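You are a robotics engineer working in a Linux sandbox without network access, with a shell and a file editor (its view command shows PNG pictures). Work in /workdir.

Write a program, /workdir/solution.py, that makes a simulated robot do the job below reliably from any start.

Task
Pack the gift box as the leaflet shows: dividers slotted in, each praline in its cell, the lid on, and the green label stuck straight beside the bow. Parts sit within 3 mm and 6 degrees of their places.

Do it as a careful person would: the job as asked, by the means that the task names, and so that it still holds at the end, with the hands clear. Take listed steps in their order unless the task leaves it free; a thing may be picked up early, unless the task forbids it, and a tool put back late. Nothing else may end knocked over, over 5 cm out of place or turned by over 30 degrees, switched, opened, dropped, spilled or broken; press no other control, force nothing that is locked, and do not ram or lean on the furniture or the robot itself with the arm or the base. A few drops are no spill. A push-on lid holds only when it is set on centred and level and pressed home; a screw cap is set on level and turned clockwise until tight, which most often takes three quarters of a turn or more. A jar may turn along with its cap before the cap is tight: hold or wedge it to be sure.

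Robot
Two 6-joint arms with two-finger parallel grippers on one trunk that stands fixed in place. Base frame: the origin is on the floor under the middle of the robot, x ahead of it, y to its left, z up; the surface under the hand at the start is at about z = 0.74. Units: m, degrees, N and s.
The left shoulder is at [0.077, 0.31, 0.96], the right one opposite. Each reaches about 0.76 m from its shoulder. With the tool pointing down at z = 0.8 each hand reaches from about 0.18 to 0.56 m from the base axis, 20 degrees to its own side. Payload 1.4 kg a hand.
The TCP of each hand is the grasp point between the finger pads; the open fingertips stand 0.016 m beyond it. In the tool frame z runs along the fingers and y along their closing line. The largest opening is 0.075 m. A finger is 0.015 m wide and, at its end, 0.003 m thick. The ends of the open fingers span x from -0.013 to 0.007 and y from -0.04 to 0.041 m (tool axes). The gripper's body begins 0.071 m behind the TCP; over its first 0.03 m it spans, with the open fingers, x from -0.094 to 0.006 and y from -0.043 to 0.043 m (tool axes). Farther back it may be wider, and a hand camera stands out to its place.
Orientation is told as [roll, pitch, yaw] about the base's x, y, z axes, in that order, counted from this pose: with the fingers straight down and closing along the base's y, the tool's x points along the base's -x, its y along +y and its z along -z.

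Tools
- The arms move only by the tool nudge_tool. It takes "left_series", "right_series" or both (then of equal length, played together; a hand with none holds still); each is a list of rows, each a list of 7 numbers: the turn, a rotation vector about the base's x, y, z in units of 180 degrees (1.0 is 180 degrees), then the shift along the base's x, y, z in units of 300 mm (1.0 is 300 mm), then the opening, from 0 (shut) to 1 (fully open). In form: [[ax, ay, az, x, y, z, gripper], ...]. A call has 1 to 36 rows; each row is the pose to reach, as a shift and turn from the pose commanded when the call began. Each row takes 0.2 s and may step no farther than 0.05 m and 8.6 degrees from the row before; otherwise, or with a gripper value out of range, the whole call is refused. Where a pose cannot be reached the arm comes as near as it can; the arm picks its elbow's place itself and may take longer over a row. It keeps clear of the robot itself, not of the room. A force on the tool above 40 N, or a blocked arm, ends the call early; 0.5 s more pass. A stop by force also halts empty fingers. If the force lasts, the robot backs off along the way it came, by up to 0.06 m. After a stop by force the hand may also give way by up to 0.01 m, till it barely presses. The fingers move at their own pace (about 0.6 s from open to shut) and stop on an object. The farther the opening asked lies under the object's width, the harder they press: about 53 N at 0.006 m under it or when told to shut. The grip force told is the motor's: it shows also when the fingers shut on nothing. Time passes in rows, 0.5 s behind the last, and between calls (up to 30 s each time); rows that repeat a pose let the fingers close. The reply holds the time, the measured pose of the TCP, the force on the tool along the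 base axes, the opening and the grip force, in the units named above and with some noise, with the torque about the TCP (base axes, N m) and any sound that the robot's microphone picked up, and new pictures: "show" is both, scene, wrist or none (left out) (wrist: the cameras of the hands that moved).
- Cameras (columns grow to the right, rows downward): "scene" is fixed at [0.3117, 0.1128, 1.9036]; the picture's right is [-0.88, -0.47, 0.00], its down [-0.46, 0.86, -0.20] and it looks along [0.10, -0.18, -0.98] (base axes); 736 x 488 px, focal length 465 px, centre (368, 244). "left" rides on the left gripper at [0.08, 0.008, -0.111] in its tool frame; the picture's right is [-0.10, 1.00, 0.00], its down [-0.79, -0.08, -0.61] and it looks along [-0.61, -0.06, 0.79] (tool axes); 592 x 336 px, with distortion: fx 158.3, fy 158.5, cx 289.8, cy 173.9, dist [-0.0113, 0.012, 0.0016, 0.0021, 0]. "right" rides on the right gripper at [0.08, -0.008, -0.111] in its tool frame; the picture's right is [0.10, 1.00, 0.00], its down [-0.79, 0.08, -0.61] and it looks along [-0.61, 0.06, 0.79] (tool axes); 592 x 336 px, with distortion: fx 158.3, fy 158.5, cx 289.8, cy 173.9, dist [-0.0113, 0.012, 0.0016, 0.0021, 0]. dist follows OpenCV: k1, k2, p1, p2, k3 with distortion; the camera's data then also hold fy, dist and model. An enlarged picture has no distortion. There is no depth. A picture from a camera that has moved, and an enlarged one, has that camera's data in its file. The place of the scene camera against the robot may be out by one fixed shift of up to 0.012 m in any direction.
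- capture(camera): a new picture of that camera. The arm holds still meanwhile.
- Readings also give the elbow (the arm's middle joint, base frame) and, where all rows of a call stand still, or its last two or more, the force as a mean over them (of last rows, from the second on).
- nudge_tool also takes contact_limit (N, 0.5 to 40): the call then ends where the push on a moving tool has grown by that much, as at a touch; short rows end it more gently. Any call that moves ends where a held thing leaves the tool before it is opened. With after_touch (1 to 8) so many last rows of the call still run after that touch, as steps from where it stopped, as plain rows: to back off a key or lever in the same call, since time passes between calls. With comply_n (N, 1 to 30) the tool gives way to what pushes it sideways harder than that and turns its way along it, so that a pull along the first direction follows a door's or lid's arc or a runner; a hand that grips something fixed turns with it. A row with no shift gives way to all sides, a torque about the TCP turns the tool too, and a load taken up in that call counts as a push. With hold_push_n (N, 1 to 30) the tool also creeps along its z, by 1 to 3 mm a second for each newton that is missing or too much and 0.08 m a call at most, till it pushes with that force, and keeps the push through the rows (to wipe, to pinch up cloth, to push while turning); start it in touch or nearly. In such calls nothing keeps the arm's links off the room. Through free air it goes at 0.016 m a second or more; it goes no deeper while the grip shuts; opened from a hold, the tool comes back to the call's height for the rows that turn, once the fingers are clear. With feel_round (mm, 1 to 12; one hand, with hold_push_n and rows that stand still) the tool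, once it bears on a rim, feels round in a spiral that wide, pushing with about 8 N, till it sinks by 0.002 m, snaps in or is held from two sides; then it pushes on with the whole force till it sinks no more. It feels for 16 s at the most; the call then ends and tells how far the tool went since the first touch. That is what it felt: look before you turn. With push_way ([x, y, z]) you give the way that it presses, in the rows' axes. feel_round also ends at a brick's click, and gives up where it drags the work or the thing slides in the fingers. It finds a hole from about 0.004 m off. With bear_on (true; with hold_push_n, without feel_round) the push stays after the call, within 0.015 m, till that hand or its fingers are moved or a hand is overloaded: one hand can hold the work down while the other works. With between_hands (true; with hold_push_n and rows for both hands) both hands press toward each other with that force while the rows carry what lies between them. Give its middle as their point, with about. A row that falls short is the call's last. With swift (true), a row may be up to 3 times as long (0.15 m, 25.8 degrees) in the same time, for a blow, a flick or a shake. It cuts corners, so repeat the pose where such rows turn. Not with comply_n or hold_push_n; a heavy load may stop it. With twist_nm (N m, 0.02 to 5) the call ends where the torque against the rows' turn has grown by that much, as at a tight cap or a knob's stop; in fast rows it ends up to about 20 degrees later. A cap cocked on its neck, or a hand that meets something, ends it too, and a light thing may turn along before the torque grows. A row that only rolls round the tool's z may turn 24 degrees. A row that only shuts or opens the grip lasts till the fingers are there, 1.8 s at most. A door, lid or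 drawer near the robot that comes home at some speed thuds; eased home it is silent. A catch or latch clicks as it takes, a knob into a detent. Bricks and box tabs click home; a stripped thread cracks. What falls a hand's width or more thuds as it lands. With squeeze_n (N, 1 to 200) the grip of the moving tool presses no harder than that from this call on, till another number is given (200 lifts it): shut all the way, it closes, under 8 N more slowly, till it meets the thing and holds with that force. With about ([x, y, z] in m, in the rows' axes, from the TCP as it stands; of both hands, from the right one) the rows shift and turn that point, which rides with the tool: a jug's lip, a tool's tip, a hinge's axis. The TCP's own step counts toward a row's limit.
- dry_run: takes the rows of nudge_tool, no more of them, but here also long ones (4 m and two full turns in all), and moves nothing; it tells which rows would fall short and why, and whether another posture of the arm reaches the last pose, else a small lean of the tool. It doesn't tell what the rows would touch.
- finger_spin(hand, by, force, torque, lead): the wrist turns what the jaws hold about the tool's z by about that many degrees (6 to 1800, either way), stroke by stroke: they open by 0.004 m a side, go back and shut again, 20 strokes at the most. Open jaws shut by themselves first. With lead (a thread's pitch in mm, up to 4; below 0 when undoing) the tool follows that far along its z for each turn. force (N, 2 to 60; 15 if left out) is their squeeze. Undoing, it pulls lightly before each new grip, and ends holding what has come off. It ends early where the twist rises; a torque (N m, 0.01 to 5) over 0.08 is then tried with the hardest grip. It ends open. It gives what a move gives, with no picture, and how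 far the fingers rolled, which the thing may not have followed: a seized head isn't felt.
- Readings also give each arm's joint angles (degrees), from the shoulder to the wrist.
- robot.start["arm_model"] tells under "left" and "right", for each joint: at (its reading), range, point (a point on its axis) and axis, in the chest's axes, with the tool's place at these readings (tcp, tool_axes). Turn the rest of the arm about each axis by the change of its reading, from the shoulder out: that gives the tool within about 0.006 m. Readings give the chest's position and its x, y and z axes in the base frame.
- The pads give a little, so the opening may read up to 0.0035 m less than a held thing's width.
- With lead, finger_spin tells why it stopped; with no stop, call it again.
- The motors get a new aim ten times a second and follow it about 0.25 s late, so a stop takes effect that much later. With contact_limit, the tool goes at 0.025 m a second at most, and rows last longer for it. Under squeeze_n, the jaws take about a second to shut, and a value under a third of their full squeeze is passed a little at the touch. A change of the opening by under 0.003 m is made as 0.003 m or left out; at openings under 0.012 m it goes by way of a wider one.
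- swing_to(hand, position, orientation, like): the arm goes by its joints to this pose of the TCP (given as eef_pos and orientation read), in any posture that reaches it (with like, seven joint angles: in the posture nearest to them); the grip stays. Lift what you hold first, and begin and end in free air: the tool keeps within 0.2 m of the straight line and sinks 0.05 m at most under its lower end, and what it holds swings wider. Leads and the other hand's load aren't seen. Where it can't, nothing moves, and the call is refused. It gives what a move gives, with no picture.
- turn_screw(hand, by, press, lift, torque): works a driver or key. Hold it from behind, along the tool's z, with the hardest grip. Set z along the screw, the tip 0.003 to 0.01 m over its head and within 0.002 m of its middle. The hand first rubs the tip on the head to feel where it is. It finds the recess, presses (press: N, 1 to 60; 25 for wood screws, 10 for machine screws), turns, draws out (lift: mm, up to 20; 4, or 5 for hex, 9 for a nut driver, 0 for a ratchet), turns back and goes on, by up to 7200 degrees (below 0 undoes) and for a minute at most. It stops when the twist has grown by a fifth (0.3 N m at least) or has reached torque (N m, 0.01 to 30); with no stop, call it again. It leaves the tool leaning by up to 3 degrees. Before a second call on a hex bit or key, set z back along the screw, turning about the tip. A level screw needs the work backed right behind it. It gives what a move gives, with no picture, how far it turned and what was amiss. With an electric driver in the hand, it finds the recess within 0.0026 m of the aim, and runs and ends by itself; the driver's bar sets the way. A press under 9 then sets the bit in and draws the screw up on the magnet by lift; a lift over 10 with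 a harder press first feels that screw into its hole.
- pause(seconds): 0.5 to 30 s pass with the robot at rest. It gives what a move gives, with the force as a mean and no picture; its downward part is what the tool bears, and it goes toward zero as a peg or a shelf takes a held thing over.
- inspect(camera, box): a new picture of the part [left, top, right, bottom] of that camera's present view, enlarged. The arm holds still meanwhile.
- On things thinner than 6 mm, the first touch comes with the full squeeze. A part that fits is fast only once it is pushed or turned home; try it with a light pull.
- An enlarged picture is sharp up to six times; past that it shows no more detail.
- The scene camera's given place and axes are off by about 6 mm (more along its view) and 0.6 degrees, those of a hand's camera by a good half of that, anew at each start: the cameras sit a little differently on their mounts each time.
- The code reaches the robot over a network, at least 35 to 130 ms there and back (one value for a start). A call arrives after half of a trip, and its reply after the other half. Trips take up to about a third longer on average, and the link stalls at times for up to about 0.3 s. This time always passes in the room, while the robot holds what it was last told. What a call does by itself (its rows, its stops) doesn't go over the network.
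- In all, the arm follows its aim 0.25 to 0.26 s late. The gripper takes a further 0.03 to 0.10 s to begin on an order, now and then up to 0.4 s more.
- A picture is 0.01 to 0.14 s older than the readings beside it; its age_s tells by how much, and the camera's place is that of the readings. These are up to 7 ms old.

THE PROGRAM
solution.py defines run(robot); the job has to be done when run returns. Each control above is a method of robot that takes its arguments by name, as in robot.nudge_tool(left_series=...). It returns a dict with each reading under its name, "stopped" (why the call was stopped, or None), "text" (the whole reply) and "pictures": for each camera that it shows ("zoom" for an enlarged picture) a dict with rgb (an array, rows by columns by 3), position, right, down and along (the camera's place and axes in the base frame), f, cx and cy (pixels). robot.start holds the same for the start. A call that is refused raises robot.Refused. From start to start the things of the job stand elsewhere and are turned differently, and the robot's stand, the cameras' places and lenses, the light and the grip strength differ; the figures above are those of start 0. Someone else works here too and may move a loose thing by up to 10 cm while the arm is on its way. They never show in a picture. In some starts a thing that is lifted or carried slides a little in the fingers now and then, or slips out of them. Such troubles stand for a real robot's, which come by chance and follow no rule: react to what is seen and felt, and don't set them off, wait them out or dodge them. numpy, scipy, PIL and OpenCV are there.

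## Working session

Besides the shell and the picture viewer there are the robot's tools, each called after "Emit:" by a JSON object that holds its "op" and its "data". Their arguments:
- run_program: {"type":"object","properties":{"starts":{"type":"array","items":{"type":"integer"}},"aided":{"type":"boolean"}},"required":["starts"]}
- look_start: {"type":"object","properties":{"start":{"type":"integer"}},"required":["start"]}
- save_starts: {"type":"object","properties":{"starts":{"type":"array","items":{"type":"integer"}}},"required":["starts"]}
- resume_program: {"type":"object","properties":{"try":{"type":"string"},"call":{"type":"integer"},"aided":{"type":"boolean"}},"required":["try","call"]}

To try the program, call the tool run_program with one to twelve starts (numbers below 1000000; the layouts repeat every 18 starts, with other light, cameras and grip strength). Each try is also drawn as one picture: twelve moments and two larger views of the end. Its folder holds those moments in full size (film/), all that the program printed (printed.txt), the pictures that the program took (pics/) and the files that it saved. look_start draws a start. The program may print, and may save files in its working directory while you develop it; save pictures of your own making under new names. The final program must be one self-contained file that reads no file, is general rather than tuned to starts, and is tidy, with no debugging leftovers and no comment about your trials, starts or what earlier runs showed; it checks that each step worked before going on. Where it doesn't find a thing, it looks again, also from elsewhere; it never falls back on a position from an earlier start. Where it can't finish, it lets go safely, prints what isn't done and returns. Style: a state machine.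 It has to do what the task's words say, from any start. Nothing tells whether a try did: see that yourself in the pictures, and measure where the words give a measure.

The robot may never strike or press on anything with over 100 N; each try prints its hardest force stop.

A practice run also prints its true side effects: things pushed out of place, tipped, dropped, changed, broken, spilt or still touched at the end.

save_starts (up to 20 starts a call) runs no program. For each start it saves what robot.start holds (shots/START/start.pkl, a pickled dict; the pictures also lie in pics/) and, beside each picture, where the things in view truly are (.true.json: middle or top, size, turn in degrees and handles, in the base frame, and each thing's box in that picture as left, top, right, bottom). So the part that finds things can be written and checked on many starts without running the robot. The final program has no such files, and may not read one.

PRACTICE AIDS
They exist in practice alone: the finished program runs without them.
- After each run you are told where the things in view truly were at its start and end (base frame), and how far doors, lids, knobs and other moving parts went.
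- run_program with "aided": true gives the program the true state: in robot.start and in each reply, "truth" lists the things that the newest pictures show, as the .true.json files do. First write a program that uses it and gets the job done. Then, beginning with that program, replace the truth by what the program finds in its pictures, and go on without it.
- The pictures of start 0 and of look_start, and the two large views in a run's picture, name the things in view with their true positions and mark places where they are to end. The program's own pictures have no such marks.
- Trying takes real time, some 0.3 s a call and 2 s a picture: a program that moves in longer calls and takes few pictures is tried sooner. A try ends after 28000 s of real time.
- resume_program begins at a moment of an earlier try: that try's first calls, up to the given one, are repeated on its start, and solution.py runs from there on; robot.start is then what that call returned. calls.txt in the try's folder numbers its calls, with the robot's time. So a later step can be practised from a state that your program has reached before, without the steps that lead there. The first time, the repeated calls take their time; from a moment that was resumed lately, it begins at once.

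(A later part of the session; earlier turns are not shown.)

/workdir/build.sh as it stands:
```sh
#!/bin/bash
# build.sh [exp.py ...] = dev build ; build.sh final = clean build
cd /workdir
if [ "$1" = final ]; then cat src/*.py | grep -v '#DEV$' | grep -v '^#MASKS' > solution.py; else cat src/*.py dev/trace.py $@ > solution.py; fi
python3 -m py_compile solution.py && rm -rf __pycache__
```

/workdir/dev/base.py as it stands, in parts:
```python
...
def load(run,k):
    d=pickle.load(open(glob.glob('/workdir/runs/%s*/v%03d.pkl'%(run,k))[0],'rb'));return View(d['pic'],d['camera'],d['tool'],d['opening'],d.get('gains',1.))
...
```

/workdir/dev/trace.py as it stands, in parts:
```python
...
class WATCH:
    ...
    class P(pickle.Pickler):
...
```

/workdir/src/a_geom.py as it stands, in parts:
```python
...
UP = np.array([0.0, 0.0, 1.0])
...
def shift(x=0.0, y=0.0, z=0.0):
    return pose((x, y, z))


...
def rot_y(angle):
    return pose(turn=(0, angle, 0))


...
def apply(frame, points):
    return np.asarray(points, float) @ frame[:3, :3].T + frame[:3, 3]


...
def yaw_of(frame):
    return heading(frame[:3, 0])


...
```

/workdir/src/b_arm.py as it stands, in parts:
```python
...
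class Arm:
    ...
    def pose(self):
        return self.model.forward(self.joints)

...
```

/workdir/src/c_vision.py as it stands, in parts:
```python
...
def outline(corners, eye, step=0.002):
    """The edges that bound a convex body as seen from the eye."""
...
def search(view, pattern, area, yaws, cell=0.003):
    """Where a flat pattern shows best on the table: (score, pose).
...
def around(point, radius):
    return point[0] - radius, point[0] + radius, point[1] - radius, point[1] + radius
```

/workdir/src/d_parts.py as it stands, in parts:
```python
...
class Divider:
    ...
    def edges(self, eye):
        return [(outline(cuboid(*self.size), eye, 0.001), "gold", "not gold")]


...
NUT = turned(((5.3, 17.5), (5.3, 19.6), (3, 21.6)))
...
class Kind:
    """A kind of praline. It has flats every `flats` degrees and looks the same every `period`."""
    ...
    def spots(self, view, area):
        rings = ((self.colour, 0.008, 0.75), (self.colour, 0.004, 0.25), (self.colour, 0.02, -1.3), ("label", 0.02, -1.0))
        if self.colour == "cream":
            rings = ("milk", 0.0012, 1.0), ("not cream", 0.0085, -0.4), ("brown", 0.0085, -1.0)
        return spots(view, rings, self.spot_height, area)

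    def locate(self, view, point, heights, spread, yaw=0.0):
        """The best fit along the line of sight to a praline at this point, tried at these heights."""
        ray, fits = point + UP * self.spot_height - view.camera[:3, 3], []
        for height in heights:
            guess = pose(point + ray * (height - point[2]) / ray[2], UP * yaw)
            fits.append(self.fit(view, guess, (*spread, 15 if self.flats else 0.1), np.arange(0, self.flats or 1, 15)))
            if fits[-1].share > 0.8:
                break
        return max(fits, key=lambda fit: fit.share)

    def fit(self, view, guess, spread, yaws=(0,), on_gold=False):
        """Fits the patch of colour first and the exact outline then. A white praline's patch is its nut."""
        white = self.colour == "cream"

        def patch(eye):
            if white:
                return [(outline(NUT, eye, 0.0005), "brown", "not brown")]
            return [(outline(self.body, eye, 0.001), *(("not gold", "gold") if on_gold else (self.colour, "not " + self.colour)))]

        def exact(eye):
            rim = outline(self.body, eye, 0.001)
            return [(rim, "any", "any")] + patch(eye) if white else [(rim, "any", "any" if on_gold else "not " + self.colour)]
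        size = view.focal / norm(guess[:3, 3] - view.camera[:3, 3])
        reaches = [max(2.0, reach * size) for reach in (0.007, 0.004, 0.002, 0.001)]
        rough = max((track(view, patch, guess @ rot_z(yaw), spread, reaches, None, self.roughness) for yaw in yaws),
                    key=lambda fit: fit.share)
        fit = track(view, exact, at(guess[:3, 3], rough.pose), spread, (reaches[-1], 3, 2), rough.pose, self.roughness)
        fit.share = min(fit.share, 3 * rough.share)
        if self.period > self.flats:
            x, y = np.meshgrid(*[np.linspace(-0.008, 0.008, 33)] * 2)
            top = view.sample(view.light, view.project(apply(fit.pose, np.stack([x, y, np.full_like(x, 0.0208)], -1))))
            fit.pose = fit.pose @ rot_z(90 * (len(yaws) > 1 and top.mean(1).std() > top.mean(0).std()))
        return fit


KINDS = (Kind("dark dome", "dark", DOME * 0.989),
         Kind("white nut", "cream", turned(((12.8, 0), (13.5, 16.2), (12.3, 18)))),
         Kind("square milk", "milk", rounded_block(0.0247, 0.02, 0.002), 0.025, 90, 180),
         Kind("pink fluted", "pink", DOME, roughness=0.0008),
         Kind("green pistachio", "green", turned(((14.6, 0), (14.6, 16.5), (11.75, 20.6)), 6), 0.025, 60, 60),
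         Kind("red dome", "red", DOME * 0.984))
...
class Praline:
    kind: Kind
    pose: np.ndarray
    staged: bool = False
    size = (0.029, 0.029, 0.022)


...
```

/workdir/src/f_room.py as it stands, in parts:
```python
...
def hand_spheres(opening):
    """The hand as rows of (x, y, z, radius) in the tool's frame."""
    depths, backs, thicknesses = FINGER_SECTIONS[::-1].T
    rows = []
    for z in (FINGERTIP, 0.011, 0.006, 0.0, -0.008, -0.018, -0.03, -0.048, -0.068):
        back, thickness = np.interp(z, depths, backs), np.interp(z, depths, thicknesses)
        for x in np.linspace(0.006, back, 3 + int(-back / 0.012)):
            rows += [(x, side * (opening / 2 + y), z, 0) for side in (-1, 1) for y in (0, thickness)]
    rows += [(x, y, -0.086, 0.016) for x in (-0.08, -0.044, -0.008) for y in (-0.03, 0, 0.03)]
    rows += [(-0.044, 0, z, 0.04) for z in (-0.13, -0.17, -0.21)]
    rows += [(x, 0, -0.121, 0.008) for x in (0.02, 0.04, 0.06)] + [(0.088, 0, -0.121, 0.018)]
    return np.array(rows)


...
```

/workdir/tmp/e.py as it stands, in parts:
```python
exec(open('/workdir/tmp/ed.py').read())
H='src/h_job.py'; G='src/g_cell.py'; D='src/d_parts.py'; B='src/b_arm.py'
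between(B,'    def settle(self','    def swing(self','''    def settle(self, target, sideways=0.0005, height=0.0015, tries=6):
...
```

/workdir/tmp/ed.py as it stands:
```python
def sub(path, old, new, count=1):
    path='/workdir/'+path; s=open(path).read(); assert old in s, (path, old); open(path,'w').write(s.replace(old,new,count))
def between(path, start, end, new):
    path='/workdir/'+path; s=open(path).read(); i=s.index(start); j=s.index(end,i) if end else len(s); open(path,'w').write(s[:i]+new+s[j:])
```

```bash
cd /workdir && grep -H "TEXT\|STOPPED" runs/0{22,23,24,25,26,27,28,29,30,31,32}_start*/log.txt | sed 's/^runs.//; s/.log.txt//' | cut -c1-200 | awk '{k=$0; sub(/^[^ ]* /,"",k); gsub(/[0-9.]+/,"#",k); n[k]++; if (n[k]<=4) print}' | head -50; grep -v settle runs/030_start32/log.txt | awk -F'[][]' '$2>=318 && $2<=345' | sed "s/, 0\.0\|, -0\.0//g" | cut -c1-170
```

```text
030_start32:[324] STOPPED stopped in row 17 (right hand): the held thing left the tool; the commanded pose is now the measured one
030_start32:[324] TEXT stopped in row 17 (right hand): the held thing left the tool; the commanded pose is now the measured one
031_start38:[370] STOPPED stopped in row 4 (right hand): the held thing left the tool; the commanded pose is now the measured one
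031_start38:[370] TEXT stopped in row 4 (right hand): the held thing left the tool; the commanded pose is now the measured one
031_start38:[386] STOPPED stopped in row 4 (right hand): the held thing left the tool; the commanded pose is now the measured one
031_start38:[386] TEXT stopped in row 4 (right hand): the held thing left the tool; the commanded pose is now the measured one
031_start38:[402] STOPPED stopped in row 4 (right hand): the held thing left the tool; the commanded pose is now the measured one
031_start38:[402] TEXT stopped in row 4 (right hand): the held thing left the tool; the commanded pose is now the measured one
032_start41:[71] TEXT left hand out of reach, approached as far as the arm can: row 21 (row 21: the arm would meet the robot's body; short by 0.013 m and 1.0 degrees)
032_start41:[100] TEXT left hand out of reach, approached as far as the arm can: row 23 (row 23: the arm would meet the robot's body; short by 0.006 m and 0.0 degrees)
032_start41:[128] TEXT left hand out of reach, approached as far as the arm can: row 23 (row 23: the arm would meet the robot's body; short by 0.007 m and 0.0 degrees)
032_start41:[161] TEXT left hand out of reach, approached as far as the arm can: row 23 (row 23: the arm would meet the robot's body; short by 0.007 m and 0.0 degrees)
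[320] praline dark dome 1 1.00 [312.6, 29.2, 740.0, 0.5, -13.0] 1
[320] take right packing_grip 0.03 [-1.6, -2.7, 29.0, -83.3, 144.3, 11.0]
[323] pinch 0.0227
[323] STATE choose 737.1 735
[323] STATE place_praline 737.1 735
[324] STOPPED stopped in row 17 (right hand): the held thing left the tool; the commanded pose is now the measured one
[324] TEXT stopped in row 17 (right hand): the held thing left the tool; the commanded pose is now the measured one
[324] SETBACK stopped in row 17 (right hand): the held thing left the tool; the commanded pose is now the measured one
[324] STATE recover 741.0 739
[327] STATE choose 745.5 742
[327] STATE take_praline 745.5 742
[330] praline dark dome 1 0.73 [448.2, 207.5, 738.0, -0.2] 3
[330] take left fetch_grip 0.32 [-3.0, 0.7, 24.0, 18.5, 164.0, -2.4]
[335] pinch 0.0245
[335] STATE choose 763.5 757
[335] STATE stage_praline 763.5 757
[335] stage [310.0, 30.0, 740.0, -33.1]
[339] STATE choose 781.8 784
[339] STATE take_praline 781.8 784
[342] praline dark dome 1 1.00 [309.9, 27.1, 739.9, -0.3, -0.3, -33.3] 1
[342] take right packing_grip 0.03 [-0.0, -3.1, 29.0, -119.3, 119.3, 15.7]
[345] pinch 0.023
[345] STATE choose 797.7 795
[345] STATE place_praline 797.7 795
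```

```bash
cd /workdir && for d in runs/029_start13 runs/03[012]_start*; do echo "$(basename $d): $(grep '\] in hand' $d/log.txt | sed 's/.*in hand //; s/, 0\.0\|, -0\.0//g' | awk '{printf "%s%s%s%s ", $1,$2,$3,$4}' | cut -c1-330)"; echo "     shown: $(grep '\] shown' $d/log.txt | sed 's/.*shown //' | awk '{printf "%s%s%s ", $3,$5,$7}' )"; done; cat dev/drop.py
```

```text
029_start13: 0.86[0.1,-0.6,-1.5] 0.59[0.5,-0.5,-0.2, 0.68[-0.9,-2.0,-0.1, 0.66[-1.5,-0.9,-0.2, 0.72[0.3,-2.2,-0.5, 0.87[-0.2,-0.9,0.3, 0.93[-0.4,-0.7,-0.3, 0.35[-0.6,-0.8,0.2, 0.58[-0.3,-0.3,0.4] 0.18[-0.3,-0.5,-0.1, 0.89[0.3,0.5,-0.1, 0.49[0.1,-0.3,-0.2, 
     shown: [-4.2,-3.0,-0.9, [1.9,-2.9,0.8, [0.6,0.6,-2.7, [0.7,0.6,-3.0, [0.7,0.6,-3.2, [-1.5,-2.7,8.6, [2.8,-3.2,-1.6, [0.3,0.3,-1.7, [1.1,-4.9,-0.9, [1.5,-4.3,-0.8, [2.1,-3.9,-1.6, 
030_start32: 0.57[-0.1,0.3,0.1, 0.75[0.0,-1.2,-0.3, 0.15[-0.0,-2.0,0.1, 0.32[-0.2,-1.0,-0.2] 0.63[0.2,-0.7,-0.1, 0.53[-0.2,-0.5,-0.2, 0.81[-0.2,0.8,0.1, 0.96[-0.2,-1.6,-0.2, 
     shown: [-2.8,-3.4,-0.2, [-0.7,-2.1,-0.5, [-1.2,-1.9,-0.7, [-2.6,-4.1,-0.0, [0.2,-2.8,-0.8, [-0.8,-4.1,-0.6, 
030_start40: 0.63[0.5,-1.0,-0.1, 0.71[0.3,-0.8,0.3, 0.72[0.3,-0.1,0.3, 0.55[0.4,-0.5,-0.1, 0.80[0.2,0.3,0.1, 0.95[0.0,-0.3,0.4, 0.42[0.2,-0.8,-0.1, 0.91[0.2,-0.2,0.4, 0.71[0.3,-1.1,-0.4, 0.52[0.3,-0.3,-0.1, 0.84[0.3,-0.3,-0.1, 
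     shown: [1.6,-3.2,0.5, [-0.1,-2.3,0.4, [-4.5,-0.9,1.3, [0.1,-0.0,-0.2, [-0.7,-3.2,0.2, [-0.5,-1.4,1.1, [0.0,-2.6,0.4, 
031_start38: 0.79[-0.1,-0.7,0.1, 0.72[0.1,0.3,-0.2, 0.75[0.0,-0.9,-0.1, 0.99[0.1,-0.7,0.3, 
     shown: [-1.2,-2.4,-1.0, [-0.6,-0.9,0.1, [-2.1,-3.3,-0.2, [-0.3,-2.7,0.3, [-1.9,-1.7,-0.3, [0.1,-2.0,0.1, 
031_start58: 
     shown: 
032_start41: 
     shown: [-1.2,-1.7,-0.8, [2.8,0.2,-0.4, [0.6,-0.8,0.5, [-0.1,-1.7,0.4, [-1.0,-0.4,1.0, [0.9,-2.5,0.3, 
032_start47: 0.82[0.3,-0.8,0.6, 0.88[0.3,-0.9,-1.7] 0.91[0.3,-0.7,0.2, 0.99[0.1,-0.6,-0.1, 0.97[0.3,0.2,0.3, 0.99[0.3,-0.5,0.3, 0.99[0.1,-0.2,0.1, 0.62[0.4,-0.4,-0.6, 0.83[0.4,-0.5,-0.5, 0.97[-0.0,-0.3,0.4] 0.96[0.1,0.1,0.1, 0.97[0.3,-0.8,-0.1, 
     shown: [0.8,-0.8,0.2, [-1.6,-1.1,-0.4, [-0.3,-3.0,-0.4, [-0.0,-2.3,-0.3, [-1.4,-1.6,-0.2, [-0.3,-1.6,-0.2, 
032_start56: 0.75[0.4,-0.2,0.2, 0.68[0.5,-0.1,-0.2, 0.83[0.2,-0.4,0.3] 0.99[0.2,-0.3,0.1, 0.73[0.5,-0.5,-0.1, 0.88[0.5,0.3,0.5, 0.79[0.2,0.2,-0.3] 0.88[0.3,-0.1,-0.1, 
     shown: [0.8,-1.8,-1.1, [-0.7,-2.9,-0.0, [-1.5,-2.6,-0.3, [-0.5,-3.1,-0.1, [-2.8,-0.2,0.2, [0.7,-2.4,-0.1, 
032_start76: 0.79[0.2,-0.2,0.5, 0.89[-0.4,-0.2,-0.3, 0.59[-0.2,-0.5,-0.1, 0.95[-0.2,0.1,-0.2, 0.92[-0.2,-0.1,0.1, 0.92[-0.3,-0.9,-0.3, 0.78[-0.4,-0.4,0.1, 0.82[-0.0,0.1,0.3, 0.91[-0.1,-0.2,-0.3, 0.92[-0.3,0.4,-0.3, 0.95[-0.0,-1.5,0.2, 0.88[-0.3,0.1,-0.2, 
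     shown: [3.0,-0.8,0.8, [0.5,-1.6,-0.1, [-1.1,0.0,-0.2, [-0.1,-1.8,-0.3, [0.5,-3.6,-0.8, [1.2,-2.9,0.2, 
# dev only: lets things fall on purpose, to exercise the recovery code. DROPS = {(state, visit): (share of the path, least rows)}
_send = Arm.send
def send(self, commands, **options):
    key = (DEV.get('state'), DEV.get('visits', {}).get(DEV.get('state')))
    if key in DROPS and self.grip == 0 and len(commands) >= DROPS[key][1]:
        share = DROPS.pop(key)[0]; k = int((len(commands) - 3) * share); width = self.opening
        poses = commands[:k + 3]; rows = []
        for i, p in enumerate(poses):
            rows.append([*rotation_vector(p @ inv(self.command)) / 180, *(p[:3, 3] - self.command[:3, 3]) / 0.3, 0. if i < k else min(1, (width + .012) / .075)])
        try:
            self.readings.update(self.robot.nudge_tool(**{self.name + '_series': np.array(rows).tolist()}))
        except self.robot.Refused as e:
            LOG('DROP refused', e); return _send(self, commands, **options)
        self.command = poses[-1]
        _send(self, [self.command])
        LOG('DROP', key, V(self.pose)); SCENE(None, self.pose[:3, 3] * (1, 1, 0) + UP * .75, .3)
        raise Setback('dropped on purpose')
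    return _send(self, commands, **options)
Arm.send = send
```

```bash
cd /workdir && python3 - <<'EOF'
import glob,re,collections
for d in sorted(glob.glob('runs/029_start13')+glob.glob('runs/03[012]_start*')):
    L=open(d+'/log.txt').read().splitlines(); out=collections.defaultdict(list); kind=None; plan=None; last=None
    for l in L:
        m=re.match(r'\[\d+\] praline (\w+)',l)
        if m: kind=m.group(1)
        m=re.match(r'\[\d+\] take (\w+) (\w+)',l)
        if m: plan=m.group(2)
        if 'settle' in l: last=l
        m=re.match(r'\[\d+\] pinch ([\d.]+)',l)
        if m and plan and kind in('dark','red','pink'):
            z=re.search(r'settle \[\s*(\S+)\s+(\S+)\s+(\S+?)\s*\]',last)
            if plan!='fetch_grip': out[kind].append('%.1f(%s)'%(float(m.group(1))*1e3,z.group(3)))
            plan=None
    print(d[5:],dict(out))
EOF
python3 - <<'EOF'
import pickle,glob
f=sorted(glob.glob('/workdir/runs/031_start38/truth*.pkl'))[-3]
for t in pickle.load(open(f,'rb')):
    if 'green' in t['name']: print(t)
EOF
```

```text
029_start13 {'dark': ['23.3(-0.02)', '23.5(-0.64)'], 'red': ['24.0(-0.94)', '23.3(-1.12)'], 'pink': ['22.8(-0.95)', '22.8(-0.38)']}
030_start32 {'dark': ['22.7(-1.42)', '23.0(-0.16)'], 'pink': ['22.7(2.76)', '19.8(-1.39)', '23.8(-0.43)'], 'red': ['23.4(1.5)']}
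030_start40 {'dark': ['22.8(-0.19)', '22.8(-0.1)'], 'red': ['22.8(-0.65)', '22.8(-1.6)'], 'pink': ['23.2(2.35)', '23.6(-0.78)']}
031_start38 {'dark': ['23.2(0.25)'], 'red': ['23.0(-0.75)'], 'pink': ['22.1(-1.29)']}
031_start58 {}
032_start41 {}
032_start47 {'dark': ['22.9(-0.51)', '22.9(0.58)'], 'red': ['23.2(-0.24)', '23.4(-0.18)'], 'pink': ['22.5(-0.69)', '23.0(-1.12)']}
032_start56 {'dark': ['22.2(-1.71)', '22.9(-0.82)'], 'red': ['22.0(-1.4)', '23.8(2.3)'], 'pink': ['22.7(-1.35)']}
032_start76 {'dark': ['23.2(0.59)', '23.8(-0.35)'], 'red': ['21.4(-1.06)', '23.2(-1.63)'], 'pink': ['23.0(-0.2)', '22.8(-0.6)']}
{'name': 'green pistachio praline', 'centre': [0.31, -0.114, 0.757], 'size': [0.025, 0.029, 0.02], 'yaw': 137.0, 'tilt': 90, 'foot_top_z': [0.738, 0.776]}
```

```bash
cd /workdir && cat > tmp/e1.py <<'EOF'
exec(open('tmp/ed.py').read())
p='src/d_parts.py'
between(p,'    def locate(','    def fit(','''    def resting(self, lean):
        """The praline's own frame when it rests on the origin with its top leaning this far toward x."""
        frame = rot_y(lean) @ shift(z=-0.01)
        return shift(z=-apply(frame, self.body)[:, 2].min()) @ frame

    def locate(self, view, point, heights, spread, yaw=0.0):
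        """The best fit along the line of sight to a praline at this point, and how far the praline leans."""
        ray = point + UP * self.spot_height - view.camera[:3, 3]
        guesses = [pose(point + ray * (height - point[2]) / ray[2], UP * yaw) for height in heights]
        tries = [(guess, 0) for guess in guesses] + list(product(guesses[:3], (90, 180 if self.flats else 160)))
        best = None, 0, -np.inf
        for guess, lean in tries:
            period = self.flats if lean in (0, 180) else 360
            tilts = (10, 10) if lean else spread[3:]
            fit = self.fit(view, guess, (*spread[:3], *tilts, 15 if period else 0.1),
                           np.arange(0, period or 1, 30 if period == 360 else 15), lean=lean)
            best = max(best, (fit, lean, fit.share - 0.15 * bool(lean)), key=lambda entry: entry[2])
            if best[2] > 0.8:
                break
        return best[:2]

''')
sub(p,'''yaws=(0,), on_gold=False):''','''yaws=(0,), on_gold=False, lean=0):''')
sub(p,'''        white = self.colour == "cream"
''','''        white = self.colour == "cream"
        body, nut = (apply(self.resting(lean), corners) for corners in (self.body, NUT))
''')
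sub(p,'outline(NUT, eye','outline(nut, eye')
sub(p,'outline(self.body, eye','outline(body, eye',2)
sub(p,'''        if self.period > self.flats:''','''        if self.period > self.flats and not lean:''')
sub(p,'''    staged: bool = False
''','''    lean: float = 0
    staged: bool = False
''')
EOF
python3 tmp/e1.py; cat > tmp/v2.py <<'EOF'
exec(open('/workdir/dev/base.py').read())
import re
KN={k.name.split()[0]:k for k in KINDS}
for d in sys.argv[1:]:
    for l in open('/workdir/runs/%s/log.txt'%d):
        m=re.match(r'\[(\d+)\] praline (\w+) \w+ (\d+) ([\d.]+) (\[.*?\])',l)
        if not m or float(m.group(4))>.8: continue
        k=int(m.group(1)); kind=KN[m.group(2)]; P=np.array(eval(m.group(5)))
        v=load(d,k); last=pose(P[:3]/1e3,UP*P[5]); last[2,3]=np.clip(last[2,3],.732,.745)
        near=[p for _,p in kind.spots(v,around(last[:3,3],.04))]
        point=min(near,key=lambda p:norm(p-last[:3,3]),default=last[:3,3])
        t=time.time()
        log=[]; f0=Kind.fit
        def f(self,*a,**kw):
            r=f0(self,*a,**kw); log.append((kw.get('lean'),r.share)); return r
        Kind.fit=f
        fit,lean=kind.locate(v,point,last[2,3]+np.array([0,.005,-.005,.012,-.012]),(.015,.015,.008,1,1),yaw_of(last))
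        Kind.fit=f0
        b={}
        for a,s in log: b[a]=max(b.get(a,0),round(s,2))
        print(d[4:],k,m.group(2),m.group(4),b,'LEAN' if lean else '','%.1fs'%(time.time()-t))
EOF
python3 tmp/v2.py 032_start76 032_start56 > tmp/o1.txt & python3 tmp/v2.py 032_start47 032_start41 030_start40 > tmp/o2.txt; wait; cat tmp/o1.txt tmp/o2.txt | awk '!($3=="dark" && $1=="start41" && $2>285)'
```

```text
start76 237 square 0.78 {0: np.float64(0.78), 90: np.float64(0.72), 180: np.float64(0.94)} LEAN 4.0s
start76 351 white 0.71 {0: np.float64(0.71), 90: np.float64(0.39), 160: 0}  3.8s
start76 535 green 0.46 {0: np.float64(0.43), 90: np.float64(0.37), 180: np.float64(0.4)}  2.9s
start76 543 green 0.73 {0: np.float64(0.78), 90: np.float64(0.49), 180: np.float64(0.56)}  2.9s
start76 590 white 0.80 {0: np.float64(0.81)}  0.4s
start76 592 white 0.79 {0: np.float64(0.79), 90: np.float64(0.35), 160: 0}  5.0s
start76 598 white 0.00 {0: 0, 90: 0, 160: 0}  4.4s
start76 605 white 0.73 {0: np.float64(0.72), 90: np.float64(0.38), 160: 0}  6.5s
start76 614 white 0.75 {0: np.float64(0.75), 90: np.float64(0.4), 160: 0}  5.1s
start76 619 white 0.71 {0: np.float64(0.71), 90: np.float64(0.28), 160: 0}  3.8s
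start76 622 white 0.70 {0: np.float64(0.7), 90: np.float64(0.3), 160: 0}  4.8s
start76 629 white 0.71 {0: np.float64(0.71), 90: np.float64(0.29), 160: 0}  4.8s
start76 635 white 0.77 {0: np.float64(0.78), 90: np.float64(0.33), 160: 0}  4.6s
start76 640 white 0.50 {0: np.float64(0.5), 90: np.float64(0.29), 160: 0}  4.2s
start76 646 white 0.61 {0: np.float64(0.64), 90: np.float64(0.31), 160: 0}  4.7s
start76 648 white 0.57 {0: np.float64(0.57), 90: np.float64(0.27), 160: 0}  4.2s
start56 376 green 0.80 {0: np.float64(0.79), 90: np.float64(0.5), 180: np.float64(1.0)} LEAN 1.8s
start56 395 white 0.72 {0: np.float64(0.75), 90: np.float64(0.34), 160: 0}  3.8s
start56 399 white 0.80 {0: np.float64(0.81)}  0.1s
start56 405 white 0.75 {0: np.float64(0.74), 90: np.float64(0.51), 160: np.float64(0.36)}  5.7s
start56 410 white 0.19 {0: np.float64(0.23), 90: np.float64(0.26), 160: np.float64(0.33)}  4.9s
start56 417 white 0.80 {0: np.float64(0.81)}  0.6s
start56 421 white 0.50 {0: np.float64(0.51), 90: np.float64(0.51), 160: np.float64(0.25)}  4.5s
start56 425 white 0.25 {0: np.float64(0.25), 90: np.float64(0.36), 160: np.float64(0.23)}  4.0s
start56 432 white 0.67 {0: np.float64(0.67), 90: np.float64(0.42), 160: np.float64(0.48)}  4.3s
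start56 520 square 0.00 {0: 0, 90: 0, 180: 0}  4.1s
start56 526 square 0.15 {0: np.float64(0.16), 90: np.float64(0.14), 180: np.float64(0.19)}  3.5s
start56 532 square 0.13 {0: np.float64(0.15), 90: np.float64(0.09), 180: np.float64(0.15)}  3.5s
start56 538 square 0.15 {0: np.float64(0.14), 90: np.float64(0.12), 180: np.float64(0.14)}  3.7s
start56 544 square 0.16 {0: np.float64(0.13), 90: np.float64(0.13), 180: np.float64(0.15)}  4.4s
start56 550 square 0.13 {0: np.float64(0.13), 90: np.float64(0.13), 180: np.float64(0.11)}  3.8s
start47 583 green 0.56 {0: np.float64(0.57), 90: np.float64(0.58), 180: np.float64(0.76)} LEAN 2.9s
start47 585 green 0.57 {0: np.float64(0.58), 90: np.float64(0.58), 180: np.float64(0.65)}  3.1s
start47 589 green 0.72 {0: np.float64(0.72), 90: np.float64(0.67), 180: np.float64(0.7)}  3.3s
start47 591 green 0.77 {0: np.float64(0.72), 90: np.float64(0.55), 180: np.float64(0.72)}  3.0s
start41 260 white 0.17 {0: np.float64(0.25), 90: np.float64(0.23), 160: np.float64(0.18)}  4.2s
start41 267 square 0.60 {0: np.float64(0.63), 90: np.float64(0.69), 180: np.float64(0.61)}  5.1s
start41 273 dark 0.77 {0: np.float64(0.77), 90: np.float64(0.73), 160: np.float64(0.7)}  4.3s
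start41 275 dark 0.80 {0: np.float64(0.8), 90: np.float64(0.74), 160: np.float64(0.67)}  4.2s
start41 277 dark 0.78 {0: np.float64(0.78), 90: np.float64(0.71), 160: np.float64(0.7)}  5.6s
start41 279 dark 0.76 {0: np.float64(0.79), 90: np.float64(0.76), 160: np.float64(0.63)}  4.5s
start41 285 dark 0.77 {0: np.float64(0.77), 90: np.float64(0.75), 160: np.float64(0.75)}  4.4s
start40 399 pink 0.55 {0: np.float64(0.98)}  0.1s
start40 411 pink 0.59 {0: np.float64(0.98)}  0.1s
start40 594 pink 0.71 {0: np.float64(0.94)}  0.1s
start40 596 pink 0.59 {0: np.float64(1.0)}  0.1s
start40 608 pink 0.63 {0: np.float64(0.99)}  0.1s
start40 658 white 0.77 {0: np.float64(0.78), 90: np.float64(0.3), 160: 0}  3.7s
start40 668 white 0.79 {0: np.float64(0.8), 90: np.float64(0.32), 160: 0}  3.8s
start40 678 white 0.00 {0: np.float64(0.76), 90: np.float64(0.36), 160: 0}  3.5s
start40 684 white 0.16 {0: np.float64(0.71), 90: np.float64(0.33), 160: 0}  3.6s
start40 690 white 0.23 {0: np.float64(0.64), 90: np.float64(0.33), 160: 0}  3.6s
start40 696 white 0.70 {0: np.float64(0.72), 90: np.float64(0.36), 160: 0}  3.6s
start40 698 white 0.76 {0: np.float64(0.77), 90: np.float64(0.3), 160: 0}  3.7s
```

```bash
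cd /workdir
cat > tmp/e1.py <<'EOF'
exec(open('tmp/ed.py').read())
p='src/d_parts.py'
between(p,'    def locate(','    def fit(','''    def locate(self, view, point, heights, spread, yaw=0.0, lean=0):
        """The best fit along the line of sight to a praline at this point, tried at these heights."""
        ray, fits = point + UP * self.spot_height - view.camera[:3, 3], []
        period = 360 if lean % 180 else self.flats
        for height in heights:
            guess = pose(point + ray * (height - point[2]) / ray[2], UP * yaw)
            fits.append(self.fit(view, guess, (*spread, 15 if period else 0.1), np.arange(0, period or 1, 15), lean=lean))
            if fits[-1].share > 0.8:
                break
        return max(fits, key=lambda fit: fit.share)

''')
sub('src/f_room.py','(0.088, 0, -0.121, 0.018)','(0.088, 0, -0.121, 0.019)')
EOF
python3 tmp/e1.py; ./build.sh; python3 -c "print([ (s,s%18) for s in (74,59,60,61,63,64,66,67,68,69,70,71)])"
```

```text
[(74, 2), (59, 5), (60, 6), (61, 7), (63, 9), (64, 10), (66, 12), (67, 13), (68, 14), (69, 15), (70, 16), (71, 17)]
```

Emit:
{"op": "run_program", "data": {"starts": [74,59,60,63,64,66,68,70]}}

```text
start 74: the program ran to its end; ended at 1829 s after 791 calls; force stops 0; side effects: none; picture: runs/033_start74/film.png
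truly, at the start (base frame, m): praline box middle [0.491, -0.157, 0.756], turned -99.0 degrees; long divider middle [0.539, -0.466, 0.752], turned -107.0 degrees; short divider middle [0.489, -0.346, 0.752], turned -17.0 degrees; short divider middle [0.474, -0.394, 0.752], turned -17.0 degrees; short divider middle [0.46, -0.441, 0.752], turned -17.0 degrees; short divider middle [0.445, -0.489, 0.752], turned -17.0 degrees; short divider middle [0.43, -0.537, 0.752], turned -17.0 degrees; dark dome praline middle [0.434, 0.109, 0.751], turned 94.0 degrees; dark dome praline middle [0.526, 0.072, 0.756], turned 143.0 degrees; white nut praline middle [0.721, 0.277, 0.749], turned 19.0 degrees; white nut praline middle [0.768, 0.198, 0.749], turned 100.0 degrees; square milk praline middle [0.635, 0.284, 0.75], turned 56.0 degrees; square milk praline middle [0.549, 0.162, 0.755], turned -99.0 degrees; pink fluted praline middle [0.577, 0.103, 0.756], turned -123.0 degrees; pink fluted praline middle [0.595, 0.044, 0.756], turned -90.0 degrees; green pistachio praline middle [0.652, 0.102, 0.755], turned -90.0 degrees
truly, at the end (base frame, m): praline box middle [0.352, -0.156, 0.756], turned 149.0 degrees; long divider middle [0.352, -0.156, 0.753], turned 149.0 degrees; short divider middle [0.42, -0.197, 0.753], turned 59.0 degrees; short divider middle [0.386, -0.177, 0.753], turned 59.0 degrees; short divider middle [0.352, -0.156, 0.753], turned 59.0 degrees; short divider middle [0.319, -0.136, 0.752], turned 59.0 degrees; short divider middle [0.286, -0.116, 0.752], turned 59.0 degrees; dark dome praline middle [0.425, -0.223, 0.756], turned 77.0 degrees; dark dome praline middle [0.28, -0.089, 0.755], turned -179.0 degrees; white nut praline middle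 [0.393, -0.202, 0.754], turned 161.0 degrees; white nut praline middle [0.313, -0.109, 0.753], turned 69.0 degrees; square milk praline middle [0.346, -0.131, 0.754], turned -32.0 degrees; square milk praline middle [0.358, -0.183, 0.755], turned 149.0 degrees; pink fluted praline middle [0.326, -0.163, 0.755], turned -139.0 degrees; pink fluted praline middle [0.379, -0.149, 0.755], turned -106.0 degrees; green pistachio praline middle [0.291, -0.144, 0.755], turned -151.0 degrees
The gift box is packed.

start 59: the program ran to its end; ended at 717 s after 245 calls; force stops 0; side effects: none; picture: runs/033_start59/film.png
truly, at the start (base frame, m): praline box middle [0.384, -0.087, 0.756], turned -54.0 degrees; long divider middle [0.59, -0.403, 0.752], turned -97.0 degrees; short divider middle [0.52, -0.293, 0.752], turned -7.0 degrees; short divider middle [0.514, -0.343, 0.752], turned -7.0 degrees; short divider middle [0.507, -0.392, 0.752], turned -7.0 degrees; short divider middle [0.501, -0.442, 0.752], turned -7.0 degrees; short divider middle [0.495, -0.492, 0.752], turned -7.0 degrees; dark dome praline middle [0.441, 0.136, 0.755], turned -135.0 degrees; dark dome praline middle [0.448, 0.07, 0.756], turned 31.0 degrees; white nut praline middle [0.589, 0.252, 0.754], turned -92.0 degrees; white nut praline middle [0.696, 0.16, 0.749], turned -82.0 degrees; square milk praline middle [0.454, 0.277, 0.755], turned -34.0 degrees; square milk praline middle [0.473, 0.2, 0.755], turned -92.0 degrees; pink fluted praline middle [0.527, 0.14, 0.756], turned -92.0 degrees; pink fluted praline middle [0.533, 0.051, 0.754], turned -13.0 degrees; green pistachio praline middle [0.609, 0.177, 0.755], turned 99.0 degrees
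truly, at the end (base frame, m): praline box middle [0.33, -0.116, 0.756], turned -32.0 degrees; long divider middle [0.37, -0.049, 0.749], turned 149.0 degrees; short divider middle [0.518, -0.293, 0.752], turned -7.0 degrees; short divider middle [0.512, -0.343, 0.752], turned -7.0 degrees; short divider middle [0.505, -0.392, 0.752], turned -7.0 degrees; short divider middle [0.499, -0.442, 0.752], turned -7.0 degrees; short divider middle [0.493, -0.492, 0.752], turned -7.0 degrees; dark dome praline middle [0.441, 0.136, 0.755], turned -135.0 degrees; dark dome praline middle [0.448, 0.07, 0.756], turned 31.0 degrees; white nut praline middle [0.589, 0.252, 0.754], turned -92.0 degrees; white nut praline middle [0.696, 0.16, 0.749], turned -82.0 degrees; square milk praline middle [0.454, 0.277, 0.755], turned -34.0 degrees; square milk praline middle [0.473, 0.2, 0.755], turned -92.0 degrees; pink fluted praline middle [0.527, 0.14, 0.756], turned -92.0 degrees; pink fluted praline middle [0.533, 0.051, 0.754], turned -13.0 degrees; green pistachio praline middle [0.609, 0.177, 0.755], turned 99.0 degrees
Giving up: a divider stands 12 mm high
Not done: slot in a divider, slot in a divider, slot in a divider, slot in a divider, slot in a divider, slot in a divider, pack a dark dome praline, pack a white nut praline, pack a square milk praline, pack a pink fluted praline, pack a green pistachio praline, pack a red dome praline, pack a red dome praline, pack a green pistachio praline, pack a pink fluted praline, pack a square milk praline, pack a white nut praline, pack a dark dome praline, put the lid on, stick the label on

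start 60: the program ran to its end; ended at 514 s after 173 calls; force stops 0; side effects: none; picture: runs/033_start60/film.png
truly, at the start (base frame, m): praline box middle [0.467, -0.151, 0.756], turned -87.0 degrees; long divider middle [0.557, -0.431, 0.752], turned -83.0 degrees; short divider middle [0.462, -0.342, 0.752], turned 7.0 degrees; short divider middle [0.468, -0.391, 0.752], turned 7.0 degrees; short divider middle [0.474, -0.441, 0.752], turned 7.0 degrees; short divider middle [0.481, -0.491, 0.752], turned 7.0 degrees; short divider middle [0.487, -0.54, 0.752], turned 7.0 degrees; dark dome praline middle [0.385, 0.026, 0.751], turned 27.0 degrees; dark dome praline middle [0.385, -0.047, 0.751], turned -76.0 degrees; white nut praline middle [0.641, 0.244, 0.752], turned -64.0 degrees; white nut praline middle [0.622, 0.176, 0.754], turned 150.0 degrees; square milk praline middle [0.311, 0.191, 0.75], turned -114.0 degrees; square milk praline middle [0.416, 0.15, 0.75], turned 179.0 degrees; pink fluted praline middle [0.548, 0.113, 0.756], turned -90.0 degrees; pink fluted praline middle [0.565, 0.039, 0.756], turned -68.0 degrees; green pistachio praline middle [0.641, 0.123, 0.753], turned 49.0 degrees
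truly, at the end (base frame, m): praline box middle [0.348, -0.159, 0.756], turned 152.0 degrees; long divider middle [0.278, -0.242, 0.748], turned 151.0 degrees; short divider middle [0.462, -0.342, 0.752], turned 7.0 degrees; short divider middle [0.468, -0.391, 0.752], turned 7.0 degrees; short divider middle [0.474, -0.441, 0.752], turned 7.0 degrees; short divider middle [0.48, -0.491, 0.752], turned 7.0 degrees; short divider middle [0.487, -0.54, 0.752], turned 7.0 degrees; dark dome praline middle [0.385, 0.026, 0.751], turned 27.0 degrees; dark dome praline middle [0.385, -0.047, 0.751], turned -76.0 degrees; white nut praline middle [0.641, 0.244, 0.752], turned -64.0 degrees; white nut praline middle [0.622, 0.176, 0.754], turned 150.0 degrees; square milk praline middle [0.311, 0.191, 0.75], turned -114.0 degrees; square milk praline middle [0.416, 0.15, 0.75], turned 179.0 degrees; pink fluted praline middle [0.548, 0.113, 0.756], turned -90.0 degrees; pink fluted praline middle [0.565, 0.039, 0.756], turned -68.0 degrees; green pistachio praline middle [0.641, 0.123, 0.753], turned 49.0 degrees
Giving up: there is no way to show a divider
Not done: slot in a divider, slot in a divider, slot in a divider, slot in a divider, slot in a divider, slot in a divider, pack a dark dome praline, pack a white nut praline, pack a square milk praline, pack a pink fluted praline, pack a green pistachio praline, pack a red dome praline, pack a red dome praline, pack a green pistachio praline, pack a pink fluted praline, pack a square milk praline, pack a white nut praline, pack a dark dome praline, put the lid on, stick the label on

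start 63: the program ran to its end; ended at 758 s after 377 calls; force stops 0; side effects: none; picture: runs/033_start63/film.png
truly, at the start (base frame, m): praline box middle [0.469, -0.128, 0.756], turned -88.0 degrees; long divider middle [0.526, -0.449, 0.752], turned -100.0 degrees; short divider middle [0.461, -0.337, 0.752], turned -10.0 degrees; short divider middle [0.452, -0.386, 0.752], turned -10.0 degrees; short divider middle [0.444, -0.435, 0.752], turned -10.0 degrees; short divider middle [0.435, -0.484, 0.752], turned -10.0 degrees; short divider middle [0.427, -0.534, 0.752], turned -10.0 degrees; dark dome praline middle [0.397, 0.143, 0.756], turned -69.0 degrees; dark dome praline middle [0.402, 0.064, 0.756], turned 79.0 degrees; white nut praline middle [0.629, 0.145, 0.749], turned 20.0 degrees; white nut praline middle [0.64, 0.223, 0.749], turned 146.0 degrees; square milk praline middle [0.441, 0.232, 0.755], turned 40.0 degrees; square milk praline middle [0.417, 0.186, 0.755], turned -86.0 degrees; pink fluted praline middle [0.477, 0.133, 0.756], turned -86.0 degrees; pink fluted praline middle [0.513, 0.057, 0.756], turned -3.0 degrees; green pistachio praline middle [0.706, 0.194, 0.75], turned 143.0 degrees
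truly, at the end (base frame, m): praline box middle [0.333, -0.147, 0.756], turned 150.0 degrees; long divider middle [0.333, -0.147, 0.753], turned 150.0 degrees; short divider middle [0.401, -0.186, 0.753], turned 60.0 degrees; short divider middle [0.367, -0.166, 0.753], turned 60.0 degrees; short divider middle [0.333, -0.147, 0.753], turned 61.0 degrees; short divider middle [0.299, -0.128, 0.752], turned 60.0 degrees; short divider middle [0.266, -0.108, 0.752], turned 60.0 degrees; dark dome praline middle [0.397, 0.143, 0.756], turned -69.0 degrees; dark dome praline middle [0.402, 0.064, 0.756], turned 79.0 degrees; white nut praline middle [0.629, 0.145, 0.749], turned 20.0 degrees; white nut praline middle [0.64, 0.223, 0.749], turned 146.0 degrees; square milk praline middle [0.441, 0.232, 0.755], turned 40.0 degrees; square milk praline middle [0.417, 0.186, 0.755], turned -86.0 degrees; pink fluted praline middle [0.477, 0.133, 0.756], turned -86.0 degrees; pink fluted praline middle [0.513, 0.057, 0.756], turned -3.0 degrees; green pistachio praline middle [0.706, 0.194, 0.75], turned 143.0 degrees
Giving up: the dark dome praline keeps moving
Not done: pack a dark dome praline, pack a white nut praline, pack a square milk praline, pack a pink fluted praline, pack a green pistachio praline, pack a red dome praline, pack a red dome praline, pack a green pistachio praline, pack a pink fluted praline, pack a square milk praline, pack a white nut praline, pack a dark dome praline, put the lid on, stick the label on

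start 64: the program ran to its end; ended at 1618 s after 703 calls; force stops 0; side effects: none; picture: runs/033_start64/film.png
truly, at the start (base frame, m): praline box middle [0.357, -0.073, 0.756], turned 38.0 degrees; long divider middle [0.538, -0.41, 0.752], turned -98.0 degrees; short divider middle [0.469, -0.299, 0.752], turned -8.0 degrees; short divider middle [0.462, -0.349, 0.752], turned -8.0 degrees; short divider middle [0.456, -0.398, 0.752], turned -8.0 degrees; short divider middle [0.449, -0.448, 0.752], turned -8.0 degrees; short divider middle [0.442, -0.497, 0.752], turned -8.0 degrees; dark dome praline middle [0.36, 0.11, 0.751], turned -29.0 degrees; dark dome praline middle [0.468, 0.091, 0.755], turned 167.0 degrees; white nut praline middle [0.684, 0.267, 0.749], turned -41.0 degrees; white nut praline middle [0.599, 0.24, 0.754], turned -10.0 degrees; square milk praline middle [0.396, 0.322, 0.75], turned 119.0 degrees; square milk praline middle [0.32, 0.232, 0.75], turned -22.0 degrees; pink fluted praline middle [0.554, 0.144, 0.756], turned -90.0 degrees; pink fluted praline middle [0.555, 0.087, 0.756], turned -90.0 degrees; green pistachio praline middle [0.609, 0.175, 0.755], turned 26.0 degrees
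truly, at the end (base frame, m): praline box middle [0.356, -0.136, 0.756], turned -23.0 degrees; long divider middle [0.356, -0.136, 0.753], turned 157.0 degrees; short divider middle [0.429, -0.166, 0.753], turned 67.0 degrees; short divider middle [0.393, -0.151, 0.753], turned 68.0 degrees; short divider middle [0.357, -0.136, 0.753], turned 67.0 degrees; short divider middle [0.32, -0.12, 0.753], turned 67.0 degrees; short divider middle [0.284, -0.105, 0.752], turned 67.0 degrees; dark dome praline middle [0.437, -0.192, 0.756], turned -36.0 degrees; dark dome praline middle [0.274, -0.079, 0.755], turned 155.0 degrees; white nut praline middle [0.309, -0.094, 0.753], turned -80.0 degrees; white nut praline middle [0.403, -0.176, 0.754], turned -33.0 degrees; square milk praline middle [0.346, -0.111, 0.755], turned -24.0 degrees; square milk praline middle [0.365, -0.162, 0.755], turned -24.0 degrees; pink fluted praline middle [0.332, -0.146, 0.755], turned -113.0 degrees; pink fluted praline middle [0.381, -0.124, 0.756], turned -96.0 degrees; green pistachio praline middle [0.294, -0.132, 0.755], turned -23.0 degrees
The gift box is packed.

start 66: the program ran to its end; ended at 1499 s after 532 calls; force stops 0; side effects: gb box is still touched; picture: runs/033_start66/film.png
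truly, at the start (base frame, m): praline box middle [0.402, -0.098, 0.756], turned 82.0 degrees; long divider middle [0.476, -0.4, 0.752], turned -72.0 degrees; short divider middle [0.366, -0.331, 0.752], turned 18.0 degrees; short divider middle [0.382, -0.378, 0.752], turned 18.0 degrees; short divider middle [0.397, -0.426, 0.752], turned 18.0 degrees; short divider middle [0.413, -0.474, 0.752], turned 18.0 degrees; short divider middle [0.428, -0.521, 0.752], turned 18.0 degrees; dark dome praline middle [0.396, 0.12, 0.756], turned 143.0 degrees; dark dome praline middle [0.378, 0.061, 0.754], turned -57.0 degrees; white nut praline middle [0.725, 0.238, 0.749], turned 97.0 degrees; white nut praline middle [0.511, 0.269, 0.752], turned 97.0 degrees; square milk praline middle [0.334, 0.29, 0.754], turned -67.0 degrees; square milk praline middle [0.351, 0.201, 0.755], turned 48.0 degrees; pink fluted praline middle [0.441, 0.164, 0.756], turned -78.0 degrees; pink fluted praline middle [0.435, 0.073, 0.754], turned -98.0 degrees; green pistachio praline middle [0.522, 0.178, 0.755], turned -154.0 degrees
truly, at the end (base frame, m): praline box middle [0.47, -0.173, 0.763], turned 8.0 degrees; long divider middle [0.47, -0.173, 0.76], turned 8.0 degrees; short divider middle [0.548, -0.162, 0.765], turned 98.0 degrees; short divider middle [0.509, -0.167, 0.762], turned 98.0 degrees; short divider middle [0.47, -0.174, 0.76], turned 98.0 degrees; short divider middle [0.431, -0.179, 0.757], turned 98.0 degrees; short divider middle [0.393, -0.184, 0.755], turned 97.0 degrees; dark dome praline middle [0.564, -0.179, 0.768], turned 163.0 degrees; dark dome praline middle [0.378, 0.061, 0.754], turned -57.0 degrees; white nut praline middle [0.725, 0.238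, 0.749], turned 97.0 degrees; white nut praline middle [0.532, -0.223, 0.75], turned -151.0 degrees; square milk praline middle [0.334, 0.29, 0.754], turned -67.0 degrees; square milk praline middle [0.486, -0.192, 0.763], turned 8.0 degrees; pink fluted praline middle [0.448, -0.195, 0.761], turned -55.0 degrees; pink fluted praline middle [0.435, 0.073, 0.754], turned -98.0 degrees; green pistachio praline middle [0.522, 0.178, 0.755], turned -154.0 degrees
Giving up: the box is not to be seen
Not done: pack a white nut praline, pack a green pistachio praline, pack a red dome praline, pack a green pistachio praline, pack a pink fluted praline, pack a square milk praline, pack a white nut praline, pack a dark dome praline, put the lid on, stick the label on

start 68: the program ran to its end; ended at 1662 s after 727 calls; force stops 0; side effects: none; picture: runs/033_start68/film.png
truly, at the start (base frame, m): praline box middle [0.378, -0.089, 0.756], turned 118.0 degrees; long divider middle [0.607, -0.366, 0.752], turned -89.0 degrees; short divider middle [0.522, -0.267, 0.752], turned 1.0 degrees; short divider middle [0.523, -0.317, 0.752], turned 1.0 degrees; short divider middle [0.524, -0.367, 0.752], turned 1.0 degrees; short divider middle [0.524, -0.417, 0.752], turned 1.0 degrees; short divider middle [0.525, -0.467, 0.752], turned 1.0 degrees; dark dome praline middle [0.452, 0.206, 0.754], turned -141.0 degrees; dark dome praline middle [0.38, 0.086, 0.751], turned 20.0 degrees; white nut praline middle [0.602, 0.315, 0.754], turned -90.0 degrees; white nut praline middle [0.694, 0.299, 0.749], turned 42.0 degrees; square milk praline middle [0.313, 0.351, 0.75], turned -155.0 degrees; square milk praline middle [0.372, 0.167, 0.75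], turned -166.0 degrees; pink fluted praline middle [0.545, 0.201, 0.756], turned -90.0 degrees; pink fluted praline middle [0.496, 0.156, 0.756], turned -23.0 degrees; green pistachio praline middle [0.688, 0.218, 0.75], turned -50.0 degrees
truly, at the end (base frame, m): praline box middle [0.338, -0.143, 0.756], turned 150.0 degrees; long divider middle [0.339, -0.143, 0.753], turned 150.0 degrees; short divider middle [0.406, -0.182, 0.753], turned 60.0 degrees; short divider middle [0.373, -0.163, 0.753], turned 60.0 degrees; short divider middle [0.338, -0.143, 0.753], turned 60.0 degrees; short divider middle [0.304, -0.123, 0.752], turned 60.0 degrees; short divider middle [0.271, -0.104, 0.752], turned 60.0 degrees; dark dome praline middle [0.264, -0.077, 0.755], turned 177.0 degrees; dark dome praline middle [0.414, -0.207, 0.756], turned 20.0 degrees; white nut praline middle [0.378, -0.189, 0.754], turned 163.0 degrees; white nut praline middle [0.298, -0.098, 0.753], turned -2.0 degrees; square milk praline middle [0.345, -0.169, 0.755], turned 150.0 degrees; square milk praline middle [0.332, -0.117, 0.755], turned 150.0 degrees; pink fluted praline middle [0.364, -0.135, 0.756], turned -121.0 degrees; pink fluted praline middle [0.311, -0.15, 0.755], turned -38.0 degrees; green pistachio praline middle [0.398, -0.156, 0.755], turned -90.0 degrees
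The gift box is packed.

start 70: the program ran to its end; ended at 1768 s after 733 calls; force stops 0; side effects: none; picture: runs/033_start70/film.png
truly, at the start (base frame, m): praline box middle [0.408, -0.129, 0.756], turned 69.0 degrees; long divider middle [0.616, -0.45, 0.752], turned -103.0 degrees; short divider middle [0.557, -0.334, 0.752], turned -13.0 degrees; short divider middle [0.546, -0.383, 0.752], turned -13.0 degrees; short divider middle [0.535, -0.432, 0.752], turned -13.0 degrees; short divider middle [0.524, -0.48, 0.752], turned -13.0 degrees; short divider middle [0.513, -0.529, 0.752], turned -13.0 degrees; dark dome praline middle [0.317, 0.089, 0.751], turned -177.0 degrees; dark dome praline middle [0.409, 0.109, 0.751], turned 171.0 degrees; white nut praline middle [0.634, 0.258, 0.752], turned 169.0 degrees; white nut praline middle [0.602, 0.208, 0.754], turned -90.0 degrees; square milk praline middle [0.474, 0.34, 0.75], turned -159.0 degrees; square milk praline middle [0.483, 0.228, 0.755], turned 82.0 degrees; pink fluted praline middle [0.545, 0.152, 0.756], turned -90.0 degrees; pink fluted praline middle [0.553, 0.067, 0.755], turned -29.0 degrees; green pistachio praline middle [0.602, 0.152, 0.755], turned -90.0 degrees
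truly, at the end (base frame, m): praline box middle [0.35, -0.162, 0.756], turned -30.0 degrees; long divider middle [0.35, -0.162, 0.753], turned 150.0 degrees; short divider middle [0.417, -0.201, 0.753], turned 60.0 degrees; short divider middle [0.384, -0.182, 0.753], turned 60.0 degrees; short divider middle [0.35, -0.162, 0.753], turned 60.0 degrees; short divider middle [0.316, -0.143, 0.753], turned 60.0 degrees; short divider middle [0.281, -0.123, 0.752], turned 60.0 degrees; dark dome praline middle [0.424, -0.227, 0.756], turned -177.0 degrees; dark dome praline middle [0.409, 0.109, 0.751], turned 171.0 degrees; white nut praline middle [0.634, 0.258, 0.752], turned 169.0 degrees; white nut praline middle [0.376, -0.247, 0.749], turned 31.0 degrees; square milk praline middle [0.357, -0.19, 0.755], turned 150.0 degrees; square milk praline middle [0.483, 0.228, 0.755], turned 82.0 degrees; pink fluted praline middle [0.323, -0.17, 0.755], turned -121.0 degrees; pink fluted praline middle [0.553, 0.067, 0.755], turned -29.0 degrees; green pistachio praline middle [0.602, 0.151, 0.755], turned -90.0 degrees
Giving up: a praline is not to be seen
Not done: pack a white nut praline, pack a green pistachio praline, pack a red dome praline, pack a green pistachio praline, pack a pink fluted praline, pack a square milk praline, pack a white nut praline, pack a dark dome praline, put the lid on, stick the label on
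```

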